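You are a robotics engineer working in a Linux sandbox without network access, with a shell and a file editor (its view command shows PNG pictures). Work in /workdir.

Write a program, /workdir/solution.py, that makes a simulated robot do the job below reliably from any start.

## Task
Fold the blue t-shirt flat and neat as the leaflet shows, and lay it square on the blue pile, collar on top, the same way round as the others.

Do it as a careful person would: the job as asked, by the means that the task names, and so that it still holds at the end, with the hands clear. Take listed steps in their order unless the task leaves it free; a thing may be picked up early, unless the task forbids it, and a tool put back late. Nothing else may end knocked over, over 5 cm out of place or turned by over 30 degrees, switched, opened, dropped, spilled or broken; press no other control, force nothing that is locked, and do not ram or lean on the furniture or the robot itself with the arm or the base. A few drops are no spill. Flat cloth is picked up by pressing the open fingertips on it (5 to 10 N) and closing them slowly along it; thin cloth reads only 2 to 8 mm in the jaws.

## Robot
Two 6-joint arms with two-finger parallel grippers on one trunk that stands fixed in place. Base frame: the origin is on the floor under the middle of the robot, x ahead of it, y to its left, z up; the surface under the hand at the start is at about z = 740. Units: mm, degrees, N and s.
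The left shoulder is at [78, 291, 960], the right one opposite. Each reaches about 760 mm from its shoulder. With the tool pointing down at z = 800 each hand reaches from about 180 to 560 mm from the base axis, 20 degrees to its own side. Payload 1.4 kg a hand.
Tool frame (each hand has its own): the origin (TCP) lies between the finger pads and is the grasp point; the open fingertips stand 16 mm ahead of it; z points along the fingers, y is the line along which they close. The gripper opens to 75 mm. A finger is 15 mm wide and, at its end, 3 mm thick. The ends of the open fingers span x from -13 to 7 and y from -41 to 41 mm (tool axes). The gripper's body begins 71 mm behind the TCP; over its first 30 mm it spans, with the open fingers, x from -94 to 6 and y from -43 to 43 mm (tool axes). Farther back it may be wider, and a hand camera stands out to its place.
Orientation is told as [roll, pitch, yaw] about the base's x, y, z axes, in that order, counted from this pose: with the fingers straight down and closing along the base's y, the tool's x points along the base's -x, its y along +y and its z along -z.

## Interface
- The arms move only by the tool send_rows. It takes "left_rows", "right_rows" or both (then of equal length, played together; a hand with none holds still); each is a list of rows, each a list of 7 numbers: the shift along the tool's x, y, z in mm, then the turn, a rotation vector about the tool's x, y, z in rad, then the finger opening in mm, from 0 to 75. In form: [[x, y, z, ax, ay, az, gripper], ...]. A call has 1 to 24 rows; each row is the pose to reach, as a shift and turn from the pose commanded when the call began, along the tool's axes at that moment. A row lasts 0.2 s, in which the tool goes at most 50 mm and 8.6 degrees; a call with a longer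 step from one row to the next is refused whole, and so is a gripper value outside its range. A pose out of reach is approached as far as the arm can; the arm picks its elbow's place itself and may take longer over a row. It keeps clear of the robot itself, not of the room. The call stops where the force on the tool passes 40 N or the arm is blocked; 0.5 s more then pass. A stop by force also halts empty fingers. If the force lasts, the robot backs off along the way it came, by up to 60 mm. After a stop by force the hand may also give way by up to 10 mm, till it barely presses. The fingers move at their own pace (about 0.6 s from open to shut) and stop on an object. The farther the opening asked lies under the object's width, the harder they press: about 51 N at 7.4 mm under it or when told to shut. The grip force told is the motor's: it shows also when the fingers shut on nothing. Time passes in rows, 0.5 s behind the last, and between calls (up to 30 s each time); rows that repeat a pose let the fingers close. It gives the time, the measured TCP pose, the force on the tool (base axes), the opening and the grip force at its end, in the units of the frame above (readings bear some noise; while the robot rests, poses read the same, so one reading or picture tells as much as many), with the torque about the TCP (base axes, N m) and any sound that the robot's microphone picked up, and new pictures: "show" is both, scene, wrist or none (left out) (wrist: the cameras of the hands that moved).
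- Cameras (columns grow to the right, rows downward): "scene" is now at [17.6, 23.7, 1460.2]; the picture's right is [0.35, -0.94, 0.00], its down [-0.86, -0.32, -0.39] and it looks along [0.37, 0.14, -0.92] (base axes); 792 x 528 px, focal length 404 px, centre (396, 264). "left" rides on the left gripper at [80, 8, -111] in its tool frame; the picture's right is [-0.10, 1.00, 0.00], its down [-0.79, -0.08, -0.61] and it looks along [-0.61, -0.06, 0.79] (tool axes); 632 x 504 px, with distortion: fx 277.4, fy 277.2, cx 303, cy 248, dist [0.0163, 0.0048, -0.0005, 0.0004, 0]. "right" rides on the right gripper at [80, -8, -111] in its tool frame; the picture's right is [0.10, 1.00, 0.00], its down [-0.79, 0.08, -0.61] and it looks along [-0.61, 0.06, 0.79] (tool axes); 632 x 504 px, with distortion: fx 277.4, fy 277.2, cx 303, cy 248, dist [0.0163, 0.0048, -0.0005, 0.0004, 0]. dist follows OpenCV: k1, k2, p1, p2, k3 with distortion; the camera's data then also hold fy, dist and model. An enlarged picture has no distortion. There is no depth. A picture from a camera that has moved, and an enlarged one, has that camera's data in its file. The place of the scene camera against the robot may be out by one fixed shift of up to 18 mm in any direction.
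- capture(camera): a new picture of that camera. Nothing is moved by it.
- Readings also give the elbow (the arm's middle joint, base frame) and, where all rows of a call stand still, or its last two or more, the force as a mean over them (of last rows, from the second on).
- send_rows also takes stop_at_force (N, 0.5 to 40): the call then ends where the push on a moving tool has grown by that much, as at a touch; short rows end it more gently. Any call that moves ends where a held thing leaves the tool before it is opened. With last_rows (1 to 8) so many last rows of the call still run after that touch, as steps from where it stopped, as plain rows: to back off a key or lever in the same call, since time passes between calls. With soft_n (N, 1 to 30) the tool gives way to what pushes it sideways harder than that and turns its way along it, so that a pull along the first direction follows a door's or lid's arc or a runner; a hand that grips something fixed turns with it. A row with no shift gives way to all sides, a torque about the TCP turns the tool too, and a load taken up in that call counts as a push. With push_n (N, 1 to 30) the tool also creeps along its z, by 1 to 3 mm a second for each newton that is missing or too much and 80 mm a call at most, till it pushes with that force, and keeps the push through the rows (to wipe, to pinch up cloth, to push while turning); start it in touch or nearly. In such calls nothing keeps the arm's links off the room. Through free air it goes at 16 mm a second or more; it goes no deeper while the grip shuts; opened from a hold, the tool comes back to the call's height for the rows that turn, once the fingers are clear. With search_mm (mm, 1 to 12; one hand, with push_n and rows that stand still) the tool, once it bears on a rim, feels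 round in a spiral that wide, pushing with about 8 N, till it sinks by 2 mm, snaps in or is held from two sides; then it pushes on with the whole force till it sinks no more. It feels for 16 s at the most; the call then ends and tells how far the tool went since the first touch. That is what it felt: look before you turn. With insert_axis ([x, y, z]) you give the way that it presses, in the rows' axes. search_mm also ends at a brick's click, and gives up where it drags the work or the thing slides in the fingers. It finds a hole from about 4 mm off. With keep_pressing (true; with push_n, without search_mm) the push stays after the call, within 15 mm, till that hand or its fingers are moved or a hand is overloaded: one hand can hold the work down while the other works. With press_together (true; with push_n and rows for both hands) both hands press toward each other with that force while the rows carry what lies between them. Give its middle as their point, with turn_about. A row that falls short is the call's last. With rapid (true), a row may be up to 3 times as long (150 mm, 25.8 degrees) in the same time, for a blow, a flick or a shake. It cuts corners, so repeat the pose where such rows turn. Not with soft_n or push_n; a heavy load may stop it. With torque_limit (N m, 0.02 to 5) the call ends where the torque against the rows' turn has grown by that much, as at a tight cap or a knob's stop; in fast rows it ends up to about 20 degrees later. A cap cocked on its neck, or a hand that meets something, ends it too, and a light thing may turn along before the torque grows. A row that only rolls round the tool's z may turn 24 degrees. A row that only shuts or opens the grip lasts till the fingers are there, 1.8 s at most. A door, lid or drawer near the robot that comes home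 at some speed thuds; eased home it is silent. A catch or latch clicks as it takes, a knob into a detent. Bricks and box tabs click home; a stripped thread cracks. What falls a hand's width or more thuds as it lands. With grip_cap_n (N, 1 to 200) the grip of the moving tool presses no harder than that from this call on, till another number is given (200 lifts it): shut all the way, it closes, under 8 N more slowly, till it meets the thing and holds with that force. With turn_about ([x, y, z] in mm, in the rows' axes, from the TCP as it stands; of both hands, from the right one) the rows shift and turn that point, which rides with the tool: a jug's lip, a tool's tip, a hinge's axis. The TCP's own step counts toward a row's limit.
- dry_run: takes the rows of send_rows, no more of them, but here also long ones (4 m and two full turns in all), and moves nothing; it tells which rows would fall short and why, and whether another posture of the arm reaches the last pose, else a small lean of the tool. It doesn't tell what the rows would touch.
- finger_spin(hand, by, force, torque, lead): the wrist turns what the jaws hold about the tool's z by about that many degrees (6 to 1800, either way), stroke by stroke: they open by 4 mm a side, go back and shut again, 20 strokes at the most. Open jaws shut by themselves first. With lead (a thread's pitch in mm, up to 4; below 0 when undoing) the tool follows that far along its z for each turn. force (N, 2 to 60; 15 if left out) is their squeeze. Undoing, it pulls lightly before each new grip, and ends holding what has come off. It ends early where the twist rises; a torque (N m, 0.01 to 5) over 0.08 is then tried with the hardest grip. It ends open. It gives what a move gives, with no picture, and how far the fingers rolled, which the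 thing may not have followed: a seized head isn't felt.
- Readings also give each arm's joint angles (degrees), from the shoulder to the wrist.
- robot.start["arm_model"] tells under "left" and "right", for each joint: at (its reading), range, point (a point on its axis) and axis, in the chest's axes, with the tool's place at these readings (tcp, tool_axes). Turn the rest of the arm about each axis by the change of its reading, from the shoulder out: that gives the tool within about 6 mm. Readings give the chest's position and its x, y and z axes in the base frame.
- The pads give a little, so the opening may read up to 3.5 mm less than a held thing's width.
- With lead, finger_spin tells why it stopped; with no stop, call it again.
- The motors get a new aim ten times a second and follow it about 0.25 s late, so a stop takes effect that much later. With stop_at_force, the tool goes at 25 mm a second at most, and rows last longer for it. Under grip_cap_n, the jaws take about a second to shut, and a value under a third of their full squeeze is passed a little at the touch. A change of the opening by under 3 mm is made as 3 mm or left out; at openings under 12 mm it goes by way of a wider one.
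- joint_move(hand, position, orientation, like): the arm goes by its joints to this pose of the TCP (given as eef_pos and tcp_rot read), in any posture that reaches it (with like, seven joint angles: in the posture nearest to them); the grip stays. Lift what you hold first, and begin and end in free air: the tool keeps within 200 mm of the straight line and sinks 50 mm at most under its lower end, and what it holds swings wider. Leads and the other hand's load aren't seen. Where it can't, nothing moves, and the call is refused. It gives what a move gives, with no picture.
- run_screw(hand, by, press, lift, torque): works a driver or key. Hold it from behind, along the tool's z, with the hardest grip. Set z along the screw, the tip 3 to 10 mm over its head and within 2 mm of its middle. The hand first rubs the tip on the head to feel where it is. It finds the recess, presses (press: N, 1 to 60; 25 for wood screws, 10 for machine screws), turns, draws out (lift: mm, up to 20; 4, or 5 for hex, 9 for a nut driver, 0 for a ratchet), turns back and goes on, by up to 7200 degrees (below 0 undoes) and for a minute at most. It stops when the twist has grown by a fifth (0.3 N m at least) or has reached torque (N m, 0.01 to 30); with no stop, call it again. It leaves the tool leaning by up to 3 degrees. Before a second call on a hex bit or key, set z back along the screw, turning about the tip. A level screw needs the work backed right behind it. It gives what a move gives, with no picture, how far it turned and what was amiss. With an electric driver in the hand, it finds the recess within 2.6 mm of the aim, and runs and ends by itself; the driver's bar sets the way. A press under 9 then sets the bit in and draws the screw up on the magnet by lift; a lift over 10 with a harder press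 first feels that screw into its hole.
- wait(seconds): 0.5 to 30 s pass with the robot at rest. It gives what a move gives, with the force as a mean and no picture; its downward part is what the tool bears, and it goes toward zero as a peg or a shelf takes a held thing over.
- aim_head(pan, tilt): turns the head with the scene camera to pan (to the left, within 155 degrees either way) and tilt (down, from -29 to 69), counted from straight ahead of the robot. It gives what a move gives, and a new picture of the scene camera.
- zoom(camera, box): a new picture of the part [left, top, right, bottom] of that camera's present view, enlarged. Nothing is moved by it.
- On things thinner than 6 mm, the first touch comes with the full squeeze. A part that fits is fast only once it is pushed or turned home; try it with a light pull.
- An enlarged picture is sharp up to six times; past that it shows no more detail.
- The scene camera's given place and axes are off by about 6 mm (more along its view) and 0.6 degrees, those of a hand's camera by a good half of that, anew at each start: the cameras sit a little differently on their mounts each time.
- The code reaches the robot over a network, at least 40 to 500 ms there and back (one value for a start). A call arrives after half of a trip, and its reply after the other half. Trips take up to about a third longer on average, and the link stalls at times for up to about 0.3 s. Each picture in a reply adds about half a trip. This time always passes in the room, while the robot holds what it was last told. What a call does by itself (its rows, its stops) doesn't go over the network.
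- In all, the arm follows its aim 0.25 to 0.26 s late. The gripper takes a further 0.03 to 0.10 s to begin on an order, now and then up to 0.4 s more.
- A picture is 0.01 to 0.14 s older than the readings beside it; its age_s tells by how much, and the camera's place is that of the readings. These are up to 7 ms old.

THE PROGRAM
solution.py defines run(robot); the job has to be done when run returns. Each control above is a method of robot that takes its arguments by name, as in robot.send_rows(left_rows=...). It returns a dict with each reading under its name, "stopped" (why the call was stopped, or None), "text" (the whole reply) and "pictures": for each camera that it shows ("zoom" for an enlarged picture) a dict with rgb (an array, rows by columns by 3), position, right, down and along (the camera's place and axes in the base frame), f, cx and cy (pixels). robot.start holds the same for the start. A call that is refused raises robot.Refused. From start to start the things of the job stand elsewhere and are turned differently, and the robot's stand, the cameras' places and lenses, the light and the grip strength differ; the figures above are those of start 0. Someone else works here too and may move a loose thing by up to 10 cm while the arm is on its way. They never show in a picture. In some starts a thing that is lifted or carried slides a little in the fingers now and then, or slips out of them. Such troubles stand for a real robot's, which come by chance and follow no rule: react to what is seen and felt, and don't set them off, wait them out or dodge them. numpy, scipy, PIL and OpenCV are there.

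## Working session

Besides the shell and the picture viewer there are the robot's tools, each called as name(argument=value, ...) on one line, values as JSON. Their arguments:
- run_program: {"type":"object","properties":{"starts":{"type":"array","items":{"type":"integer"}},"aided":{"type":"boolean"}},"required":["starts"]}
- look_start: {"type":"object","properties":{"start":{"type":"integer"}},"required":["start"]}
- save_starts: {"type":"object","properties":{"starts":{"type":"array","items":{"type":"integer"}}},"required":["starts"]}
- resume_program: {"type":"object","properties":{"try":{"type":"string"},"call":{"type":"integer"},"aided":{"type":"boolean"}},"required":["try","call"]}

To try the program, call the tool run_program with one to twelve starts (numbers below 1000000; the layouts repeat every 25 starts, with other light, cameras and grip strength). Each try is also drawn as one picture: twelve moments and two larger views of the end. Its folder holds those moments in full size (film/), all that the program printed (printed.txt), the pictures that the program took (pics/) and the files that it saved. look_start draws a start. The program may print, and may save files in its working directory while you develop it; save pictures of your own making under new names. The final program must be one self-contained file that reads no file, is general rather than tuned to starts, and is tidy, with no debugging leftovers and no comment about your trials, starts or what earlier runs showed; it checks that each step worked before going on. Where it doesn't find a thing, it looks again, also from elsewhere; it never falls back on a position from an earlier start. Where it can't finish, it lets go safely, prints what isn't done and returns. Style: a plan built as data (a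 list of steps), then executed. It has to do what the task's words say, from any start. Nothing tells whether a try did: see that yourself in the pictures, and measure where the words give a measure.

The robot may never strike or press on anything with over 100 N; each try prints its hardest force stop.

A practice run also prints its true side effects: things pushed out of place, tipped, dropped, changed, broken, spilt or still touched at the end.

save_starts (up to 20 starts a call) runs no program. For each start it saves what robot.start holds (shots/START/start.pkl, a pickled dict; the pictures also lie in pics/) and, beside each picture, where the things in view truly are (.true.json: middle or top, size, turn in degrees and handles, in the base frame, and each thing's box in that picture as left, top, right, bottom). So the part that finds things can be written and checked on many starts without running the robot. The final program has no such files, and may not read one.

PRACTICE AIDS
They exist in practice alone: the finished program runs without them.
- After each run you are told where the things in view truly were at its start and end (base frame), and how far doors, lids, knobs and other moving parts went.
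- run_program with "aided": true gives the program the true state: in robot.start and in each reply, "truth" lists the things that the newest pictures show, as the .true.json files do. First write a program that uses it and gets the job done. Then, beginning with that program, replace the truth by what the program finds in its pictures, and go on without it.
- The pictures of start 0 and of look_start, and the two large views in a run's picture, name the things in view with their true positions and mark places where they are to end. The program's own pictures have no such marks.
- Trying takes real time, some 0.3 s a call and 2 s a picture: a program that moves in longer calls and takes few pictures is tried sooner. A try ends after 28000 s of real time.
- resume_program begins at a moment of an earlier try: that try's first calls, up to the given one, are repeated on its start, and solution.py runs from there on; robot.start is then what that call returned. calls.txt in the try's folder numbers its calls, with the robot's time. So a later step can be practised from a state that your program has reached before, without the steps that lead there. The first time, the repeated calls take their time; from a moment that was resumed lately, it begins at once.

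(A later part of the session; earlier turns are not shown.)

View /workdir/pics/m.png

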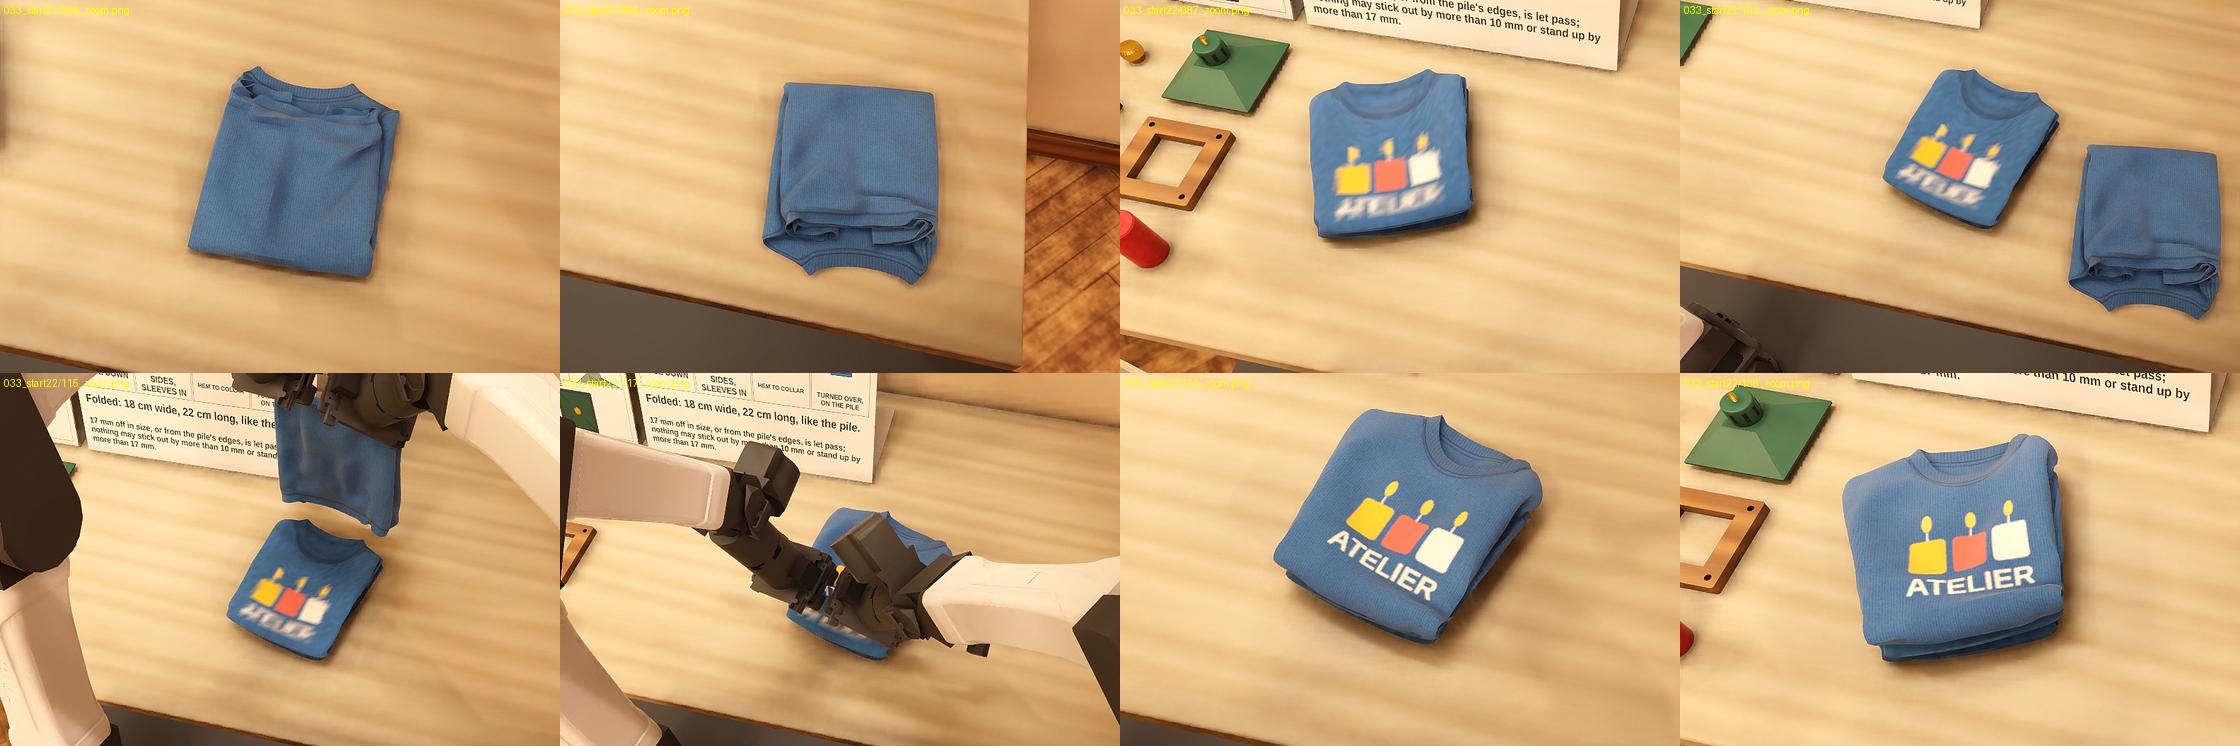

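```bash
cd /workdir/src; for s in 0 7 10 24 12; do echo == $s; awk '/^STEP 2/,/^STEP 6/' ../runs/028_start$s/log.txt | grep -vE "TRUTH pile|zoom call|course" | awk '!/gap (29|30|37|38)\./ && !/ 965\./' | cut -c1-150; done | head -150; python3 sheet.py 028 3,5 150 750 -200 300 0.95 4 746 0,7,10,24
```

```text
== 0
STEP 2 fold the first side and sleeve in call 6 t 10.9 layout 0 {} error [ 15.1  -3.9 -11. ]
grip right [ 606.4 -164.7  740. ] off 0.0 yaw 5.52 tilt 20.0 room 18
grip left [300.6 -97.8 740. ] off 0.0 yaw 5.52 tilt 0.0 room 1
grip right [ 606.4 -164.7  740. ] off 0.0 yaw 5.52 tilt 20.0 room 14
  t=23.7 r aim [ 606.4 -164.7  739. ] err [ 2.8 -3.4  5. ] ori [ 6. 21. -1.] F [-0.7, -1.4, 4.0] gap 3.0
  t=23.7 l aim [300.6 -97.8 742. ] err [-0.5 -7.2  5.1] ori [ 6. -0. -1.] F [0.4, -0.8, 5.9] gap 2.9
  t=25.5 r aim [ 607.9 -180.1  759.3] err [-0.6  0.1 -1.4] ori [ 5. 20.  0.] F [2.1, 0.5, 0.6] gap 3.0
  t=25.5 l aim [ 302.2 -114.8  750. ] err [-0.9  0.5  0.9] ori [ 6. -0. -0.] F [-0.5, 0.6, 0.0] gap 2.9
  t=29.5 r aim [584.1  66.4 754. ] err [-0.3 -0.8 -0.2] ori [-2. 36. 16.] F [-2.5, -1.9, 1.9] gap 3.0
  t=29.5 l aim [294.2 -32.  754. ] err [0.5 0.9 1.3] ori [  5.  -3. -30.] F [-1.1, 0.1, 1.3] gap 2.9
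  t=31.3 r aim [581.2  96.2 754. ] err [ 1.8 -1.3  2.2] ori [-2. 36. 16.] F [-2.9, -3.0, 1.6] gap 23.9
  t=31.3 l aim [292.3 -12.1 754. ] err [ 2.1 -4.6  2.8] ori [  5.  -3. -31.] F [0.1, -1.1, 2.4] gap 23.8
  t=32.7 r aim [581.2  96.2 809. ] err [ 0.4 -1.7 -1.4] ori [-2. 36. 16.] F [0.2, -0.8, 0.4] gap 23.9
  t=32.7 l aim [292.3 -12.1 809. ] err [-0.6 -0.2 -0.4] ori [  5.  12. -31.] F [-0.5, -0.2, -1.0] gap 23.9
STEP 3 check the first side call 17 t 32.7
  t=38.2 l aim [253.  490.6 921.3] err [ 0.7 -0.8 -0.8] ori [49.  6. -3.] F [-0.1, -0.9, 0.4] gap 23.9
  t=38.2 r aim [ 280.3 -551.2  952.2] err [ 1.5 -0.7 -0.5] ori [-46.   8.  -2.] F [-0.4, 0.4, -0.9] gap 23.9
  TRUTH c [481.0, 82.0, 745.0] own [[260.0, 5.0, 755.0], [239.0, 191.0, 741.0], [576.0, 305.0, 741.0], [591.0, 89.0, 764.0]] top 770.0 neck [682.0, 75
half Spot((252.5,21.5),5.3) 0.85 [78.5 78.5 79.5 80.5 79.5 79.5 80.5 83.5 85.5 86.5]
STEP 4 fold the second side and sleeve in call 20 t 39.8
grip left [562.9 279.5 740. ] off 0.0 yaw 5.33 tilt 10.0 room 9
grip right [275.1 156.2 740. ] off -5.0 yaw -179.67 tilt 10.0 room -4
grip left [562.9 279.5 740. ] off 0.0 yaw 5.33 tilt 10.0 room 9
  t=55.4 l aim [562.9 279.5 739. ] err [-0.1  4.1  3.3] ori [ 5. 10.  1.] F [1.1, 1.8, 5.2] gap 2.1
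  t=55.4 r aim [275.1 156.2 745. ] err [1.6 7.1 2.7] ori [-179.    9.   -1.] F [0.9, 1.9, 3.7] gap 3.2
  t=59.2 l aim [586.1  30.5 754. ] err [1.6 1.8 1.3] ori [ 10.  23. -17.] F [-0.9, 0.0, 2.2] gap 2.1
  t=59.2 r aim [282.9  72.6 754. ] err [2.4 1.5 1.3] ori [154.  13. -15.] F [1.4, 2.0, 0.7] gap 3.0
  t=61.3 l aim [588.9   0.7 754. ] err [1.6 1.6 1.8] ori [ 10.  23. -18.] F [-3.0, 2.5, 2.2] gap 24.1
  t=61.3 r aim [284.8  52.7 754. ] err [0.8 0.2 0.1] ori [153.  13. -15.] F [0.3, 0.8, 0.2] gap 24.1
  t=62.7 l aim [588.9   0.7 809. ] err [ 0.8  0.3 -1.5] ori [ 10.  23. -18.] F [-3.2, 0.9, 0.6] gap 24.1
  t=62.7 r aim [284.8  52.7 809. ] err [ 0.3 -0.6 -1.3] ori [153.  13. -15.] F [-1.5, -1.1, 0.0] gap 24.1
STEP 5 check both sides call 31 t 62.7
  t=68.3 l aim [357.7 526.6 938.7] err [ 1.2  0.3 -0.5] ori [42.  9. -1.] F [0.7, 0.8, 0.3] gap 24.1
  t=68.3 r aim [ 316.1 -448.7  912.6] err [-1.1  0.7  0.2] ori [10.  7.  1.] F [0.0, -0.1, 0.2] gap 24.1
  TRUTH c [483.0, 31.0, 749.0] own [[260.0, -8.0, 752.0], [261.0, 74.0, 761.0], [594.0, 16.0, 771.0], [590.0, 77.0, 759.0]] top 783.0 neck [681.0, 59.
strip Spot((253.4,6.2),5.4) length 424.0 [150. 152. 156. 158. 163. 165. 166. 168. 170. 168. 170. 171. 173. 173. 172.]
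STEP 6 make room at the hem call 34 t 71.3
== 7
STEP 2 fold the first side and sleeve in call 6 t 12.7 layout 7 {} error [0.4 8.5 7.1]
grip right [ 500.9 -174.4  740. ] off 0.0 yaw -1.01 tilt 0.0 room 42
grip left [228.  -73.5 740. ] off 10.0 yaw 188.99 tilt 25.0 room 5
grip right [ 500.9 -174.4  740. ] off 0.0 yaw -1.01 tilt 0.0 room 21
  t=27.7 r aim [ 500.9 -174.4  739. ] err [-2.2 -2.3  3.3] ori [-1. -1. -0.] F [-1.7, -1.9, 4.1] gap 2.5
  t=27.7 l aim [228.  -73.5 746.5] err [ 0.7 -8.1  2.4] ori [-172.   25.    2.] F [1.3, -2.9, 6.1] gap 4.0
  t=29.8 r aim [ 500.4 -203.4  759.3] err [-0.   0.1 -1.4] ori [-1. -0. -0.] F [-1.3, 0.3, -0.4] gap 2.5
  t=29.8 l aim [ 227.5 -104.2  750. ] err [-0.6 -1.5  0.9] ori [-171.   25.    0.] F [-0.9, 1.9, 0.9] gap 4.0
  t=33.8 r aim [504.8  44.1 754. ] err [ 1.3 -1.  -0.1] ori [-3. 15. 16.] F [-0.7, -0.8, 1.6] gap 2.5
  t=33.8 l aim [228.9 -21.  754. ] err [ 0.2 -1.2  4.5] ori [-150.   30.   15.] F [0.5, -0.3, 0.9] gap 4.0
> left hand out of reach, approached as far as the arm can: row 16 (row 16: the arm would meet the robot's body; short by 5.0 mm and 2.0 degrees)
  t=35.5 r aim [505.3  74.1 754. ] err [  0.5 -20.8  -0.1] ori [-3. 15. 16.] F [-3.4, -1.3, 1.1] gap 24.5
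  t=35.5 l aim [229.3  -1.  754. ] err [ -0.9 -21.6   4.3] ori [-150.   30.   15.] F [0.0, 0.7, 0.2] gap 23.8
> left hand out of reach, approached as far as the arm can: row 3 (row 3: the arm would meet the robot's body; short by 7.0 mm and 1.0 degrees)
  t=37.1 r aim [505.3  74.1 809. ] err [ -0.5 -20.6  -1.5] ori [-3. 14. 15.] F [0.0, -0.2, 0.4] gap 24.5
  t=37.1 l aim [228.4 -22.6 813.3] err [ 0.4 -0.4  0.3] ori [-135.   30.   15.] F [0.8, -0.2, -0.3] gap 23.8
STEP 3 check the first side call 17 t 37.1
  t=42.8 l aim [311.8 429.9 903.8] err [-0.9  1.3 -0.9] ori [-2. 10. -3.] F [0.4, 0.1, -0.7] gap 23.8
  t=42.8 r aim [ 366.1 -503.2  944.4] err [ -0.7 -21.3   0. ] ori [-41.   7.   2.] F [1.3, -0.9, 0.1] gap 24.5
  TRUTH c [396.0, 60.0, 745.0] own [[182.0, -55.0, 754.0], [169.0, 198.0, 742.0], [520.0, 279.0, 742.0], [508.0, 44.0, 761.0]] top 775.0 neck [592.0, 
half Spot((168.0,30.0),-0.1) 0.52 [ 83.5  76.5  75.5  81.5  84.5  88.5  92.5  99.5 104.5  92.5]
STEP 4 fold the second side and sleeve in call 20 t 46.0
grip left [501.6 257.2 740. ] off 0.0 yaw -0.14 tilt 0.0 room 41
grip right [228.  161.8 740. ] off -15.0 yaw -15.14 tilt -10.0 room 2
grip left [501.6 257.2 740. ] off 0.0 yaw -0.14 tilt -5.0 room 12
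  t=62.5 l aim [501.6 257.2 739. ] err [-2.9  3.   2.2] ori [ 0. -6.  0.] F [-2.2, 0.9, 2.9] gap 3.2
  t=62.5 r aim [228.  161.8 745. ] err [  0.9 -12.6   3.9] ori [-15. -11.   2.] F [1.7, 3.1, 4.1] gap 5.0
  t=66.6 l aim [500.9   7.2 754. ] err [-1.5  1.5 -0.3] ori [  0.   9. -15.] F [-1.6, 0.1, 2.7] gap 3.2
  t=66.6 r aim [227.8  77.8 754. ] err [ -0.4 -20.1   0.1] ori [-28.  -2.  19.] F [-0.2, 0.2, 0.2] gap 5.0
  t=68.6 l aim [500.9 -22.8 754. ] err [0.9 1.7 1. ] ori [  1.  10. -15.] F [-2.7, 2.1, 1.4] gap 24.5
  t=68.6 r aim [227.7  57.8 754. ] err [ -0.6 -20.8  -1. ] ori [-28.  -2.  19.] F [0.2, 0.4, -0.2] gap 24.1
  t=70.3 l aim [500.9 -22.8 809. ] err [ 1.   2.2 -1.8] ori [  1.  10. -15.] F [0.1, 0.1, -0.6] gap 24.1
  t=70.3 r aim [227.7  57.8 809. ] err [  0.2 -21.   -2.1] ori [-28.  -2.  19.] F [1.1, 0.2, -0.3] gap 24.1
STEP 5 check both sides call 31 t 70.3
  TRUTH c [393.0, 15.0, 749.0] own [[173.0, -50.0, 752.0], [176.0, 86.0, 768.0], [512.0, -18.0, 768.0], [504.0, 41.0, 758.0]] top 774.0 neck [591.0, 9
strip Spot((152.5,27.4),-4.2) length 403.0 [142. 139. 140. 144. 148. 150. 153. 156. 157. 157. 158. 162. 163. 174. 183.]
STEP 6 make room at the hem call 33 t 76.0
== 10
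STEP 2 fold the first side and sleeve in call 6 t 12.4 layout 10 {} error [11.1  1.7 14.1]
grip left [518.9  92.  740. ] off 0.0 yaw 3.29 tilt 10.0 room 44
grip right [227.9 -20.9 740. ] off 0.0 yaw 3.29 tilt -10.0 room 0
grip left [518.9  92.  740. ] off 0.0 yaw 3.29 tilt 5.0 room 5
  t=25.9 l aim [518.9  92.  739. ] err [-1.7  2.8  3.5] ori [3. 5. 1.] F [-1.2, 2.1, 4.1] gap 2.8
  t=25.9 r aim [227.9 -20.9 742. ] err [-4.1  6.5  3.8] ori [  3. -11.   2.] F [0.5, 3.4, 7.6] gap 3.1
  t=29.7 l aim [511.8 216.1 795. ] err [-0.5 -1.  -2. ] ori [3. 5. 0.] F [2.2, -0.3, -0.5] gap 2.8
  t=29.7 r aim [220.7 104.8 750. ] err [ 0.  -1.3  0.8] ori [  3. -10.  -0.] F [-1.0, -3.1, 2.6] gap 3.1
  t=33.6 l aim [526.  -31.1 754. ] err [-0.2  0.   0.4] ori [  7.  19. -16.] F [0.9, -1.4, 1.2] gap 2.8
  t=33.6 r aim [225.5  21.8 754. ] err [1.  2.3 2.3] ori [-40.  -1.  19.] F [0.4, 0.5, 0.1] gap 3.1
  t=35.5 l aim [527.7 -61.  754. ] err [-1.1 -1.1  0.6] ori [  6.  19. -17.] F [-3.7, 2.5, 1.2] gap 23.8
  t=35.5 r aim [226.6   1.8 754. ] err [0.6 2.9 1. ] ori [-41.  -1.  19.] F [0.5, 1.6, 0.4] gap 24.1
  t=36.9 l aim [527.7 -61.  809. ] err [-1.1 -1.  -2.7] ori [  7.  18. -16.] F [-0.6, 1.2, 0.0] gap 23.8
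  t=36.9 r aim [226.6   1.8 809. ] err [-0.4 -0.7 -1.8] ori [-41.  -1.  18.] F [0.2, 0.9, -0.3] gap 24.1
STEP 3 check the first side call 18 t 36.9
  t=42.4 l aim [181.8 535.2 961.6] err [0.7 0.2 1. ] ori [55.  2.  0.] F [1.6, 0.0, 0.1] gap 23.8
  t=42.4 r aim [ 178.9 -508.8  948.8] err [-1.9  0.4 -1.8] ori [-58.   1.  -0.] F [-0.9, 1.8, -0.9] gap 24.1
  TRUTH c [430.0, -57.0, 746.0] own [[222.0, -213.0, 742.0], [198.0, -2.0, 766.0], [541.0, -60.0, 753.0], [576.0, -252.0, 742.0]] top 777.0 neck [625.
half Spot((199.5,-44.1),6.7) 0.75 [68.5 67.5 65.5 65.5 63.5 60.5 60.5 57.5 68.5 77.5]
STEP 4 fold the second side and sleeve in call 21 t 43.4
grip right [ 556.9 -231.6  740. ] off 0.0 yaw 6.72 tilt 10.0 room 44
grip left [ 249.7 -171.1  740. ] off 20.0 yaw 26.72 tilt -10.0 room -2
grip right [ 556.9 -231.6  740. ] off 0.0 yaw 6.72 tilt 10.0 room 15
  t=59.1 r aim [ 556.9 -231.6  737.5] err [ 0.4 -3.1  5.3] ori [ 7. 10. -1.] F [-0.3, -0.9, 6.1] gap 2.4
  t=59.1 l aim [ 249.7 -171.1  745. ] err [ 2.5 -8.4  3.6] ori [ 26. -11.  -2.] F [0.6, -1.7, 5.2] gap 3.1
  t=63.0 r aim [527.7  16.7 754. ] err [0.5 0.7 3.3] ori [ 7. 25. -2.] F [0.9, 1.6, 3.5] gap 2.4
  t=63.0 l aim [239.9 -87.7 754. ] err [-0.3 -2.2  0.7] ori [ 25.  -3. -20.] F [0.6, -1.3, 0.3] gap 3.1
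  t=70.3 r aim [524.2  46.5 754. ] err [ 2.6 -2.3  2.8] ori [ 8. 25. -2.] F [-2.4, -2.9, 2.3] gap 24.5
  t=70.3 l aim [237.6 -67.8 754. ] err [ 1.1 -0.5 -1.6] ori [ 25.  -3. -20.] F [1.1, -1.6, -0.4] gap 24.1
  t=71.8 r aim [524.2  46.5 809. ] err [ 0.8  0.1 -1.4] ori [ 0. 26. 14.] F [3.3, 2.9, 0.2] gap 24.5
  t=71.8 l aim [237.6 -67.8 809. ] err [-0.1 -0.2 -1. ] ori [ 25.  -3. -20.] F [0.8, 0.6, -1.8] gap 24.1
STEP 5 check both sides call 34 t 71.8
  t=77.3 l aim [156.4 516.4 957.5] err [ 2.5 -1.3 -0.1] ori [59.  1. -0.] F [0.0, -0.2, 0.0] gap 24.1
  t=77.3 r aim [ 154.9 -526.9  961.5] err [ 0.6 -0.7 -1. ] ori [-58.   1.  -0.] F [0.7, -1.3, 0.2] gap 24.5
  TRUTH c [425.0, -15.0, 749.0] own [[207.0, -67.0, 754.0], [196.0, -4.0, 763.0], [535.0, -28.0, 757.0], [537.0, 37.0, 771.0]] top 775.0 neck [619.0, 
strip Spot((200.6,-49.0),8.1) length 418.0 [156. 156. 154. 151. 148. 151. 153. 152. 152. 152. 152. 153. 160. 169. 176.]
STEP 6 make room at the hem call 37 t 78.1
== 24
STEP 2 fold the first side and sleeve in call 6 t 12.3 layout 24 {} error [13.9  0.1 17.6]
grip right [ 547.8 -115.2  740. ] off 0.0 yaw -1.8 tilt 10.0 room 17
grip left [253.   -9.9 740. ] off 0.0 yaw -1.8 tilt -10.0 room 1
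grip right [ 547.8 -115.2  740. ] off 0.0 yaw -1.8 tilt 10.0 room 2
  t=26.5 r aim [ 547.8 -115.2  737.5] err [-1.3 -3.7  4.4] ori [-1. 10. -1.] F [-1.7, -1.6, 7.1] gap 3.1
  t=26.5 l aim [253.   -9.9 740.5] err [-3.  -5.9  3.7] ori [ -2. -11.  -1.] F [-0.2, -0.4, 4.2] gap 3.1
  t=29.6 r aim [ 544.7 -214.4  759.3] err [-1.4  0.3 -1.8] ori [-2. 10. -0.] F [1.8, 1.0, -1.2] gap 3.1
  t=29.6 l aim [ 249.8 -110.7  750. ] err [-1.4  0.4  1. ] ori [ -2. -10.  -0.] F [-1.6, 1.8, 0.3] gap 3.1
  t=33.6 r aim [552.5  33.1 754. ] err [ 0.9 -2.   1.5] ori [-6. 24. 16.] F [-1.2, -1.6, 1.5] gap 3.1
  t=33.6 l aim [252.4 -27.6 754. ] err [-0.5 -0.5  0.9] ori [ 41.  -1. -19.] F [-0.2, -0.2, 0.8] gap 3.1
  t=40.1 r aim [553.4  63.  754. ] err [ 2.9 -0.9  3.3] ori [-7. 25. 17.] F [-1.7, -2.1, 2.7] gap 24.2
  t=40.1 l aim [253.   -7.6 754. ] err [-0.7  0.6 -1.1] ori [ 42.  -1. -19.] F [0.5, -0.3, -0.2] gap 24.2
  t=41.8 r aim [553.4  63.  809. ] err [ 0.4 -1.7 -0.2] ori [-7. 24. 17.] F [-2.6, -2.5, 0.4] gap 24.2
  t=41.8 l aim [253.   -7.6 809. ] err [-0.4  0.8 -1. ] ori [ 42.  -1. -19.] F [-0.1, 0.0, -0.3] gap 24.2
STEP 3 check the first side call 18 t 41.8
  t=47.3 l aim [202.4 500.7 941.1] err [ 0.6  1.3 -1.8] ori [58.  2. -0.] F [-0.3, -1.1, -0.8] gap 24.2
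  t=47.3 r aim [ 211.6 -541.2  959.2] err [ 1.  -0.6 -0.5] ori [-53.   3.  -1.] F [-0.1, -0.3, 0.5] gap 24.2
  TRUTH c [450.0, 64.0, 746.0] own [[219.0, 3.0, 766.0], [224.0, 195.0, 742.0], [572.0, 270.0, 741.0], [568.0, 39.0, 767.0]] top 772.0 neck [652.0, 32
half Spot((220.3,28.1),-0.8) 0.84 [68.5 67.5 63.5 60.5 56.5 53.5 48.5 56.5 72.5 58.5]
STEP 4 fold the second side and sleeve in call 21 t 48.6
grip left [556.4 251.4 740. ] off 0.0 yaw -0.79 tilt 10.0 room 44
grip right [257.1 159.6 740. ] off -20.0 yaw -200.79 tilt 20.0 room -2
grip left [556.4 251.4 740. ] off 0.0 yaw -0.79 tilt 15.0 room 20
  t=64.8 l aim [556.4 251.4 740.5] err [1.2 3.3 3.6] ori [-1. 15.  1.] F [1.6, 1.3, 5.2] gap 2.0
  t=64.8 r aim [257.1 159.6 745. ] err [3.1 9.3 3.5] ori [160.  20.  -2.] F [1.5, 2.6, 5.4] gap 3.1
  t=68.7 l aim [553.    1.5 754. ] err [ 0.2 -0.2  0.8] ori [-1. 30. -0.] F [-1.2, 1.2, 0.7] gap 2.0
  t=68.7 r aim [256.   75.6 754. ] err [1.6 3.9 1.8] ori [136.  28. -15.] F [0.7, 0.4, 2.0] gap 2.7
  t=70.6 l aim [552.6 -28.5 754. ] err [1. 1. 1.] ori [-1. 30.  0.] F [-1.5, 2.4, 0.6] gap 24.2
  t=70.6 r aim [255.7  55.6 754. ] err [0.8 1.5 0.8] ori [135.  28. -14.] F [0.1, 0.5, -1.3] gap 23.8
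  t=72.1 l aim [552.6 -28.5 809. ] err [ 0.8 -0.4  0.7] ori [-1. 30.  0.] F [-2.8, 1.4, 0.5] gap 24.2
  t=72.1 r aim [255.7  55.6 809. ] err [-0.1 -0.9 -2.2] ori [142.  38. -27.] F [0.4, 0.6, -1.0] gap 23.8
STEP 5 check both sides call 32 t 72.1
  t=77.6 l aim [354.8 522.5 941.3] err [ 0.2 -0.2 -1. ] ori [38.  9.  5.] F [0.0, 0.1, 0.6] gap 24.2
  t=77.6 r aim [ 330.8 -438.7  893. ] err [-0.1 -0.4 -0.8] ori [ 2. 15.  4.] F [1.3, -1.4, -0.1] gap 23.8
  TRUTH c [445.0, 10.0, 750.0] own [[215.0, 4.0, 760.0], [237.0, 91.0, 762.0], [567.0, -15.0, 761.0], [565.0, 13.0, 760.0]] top 778.0 neck [645.0, 7.0
```

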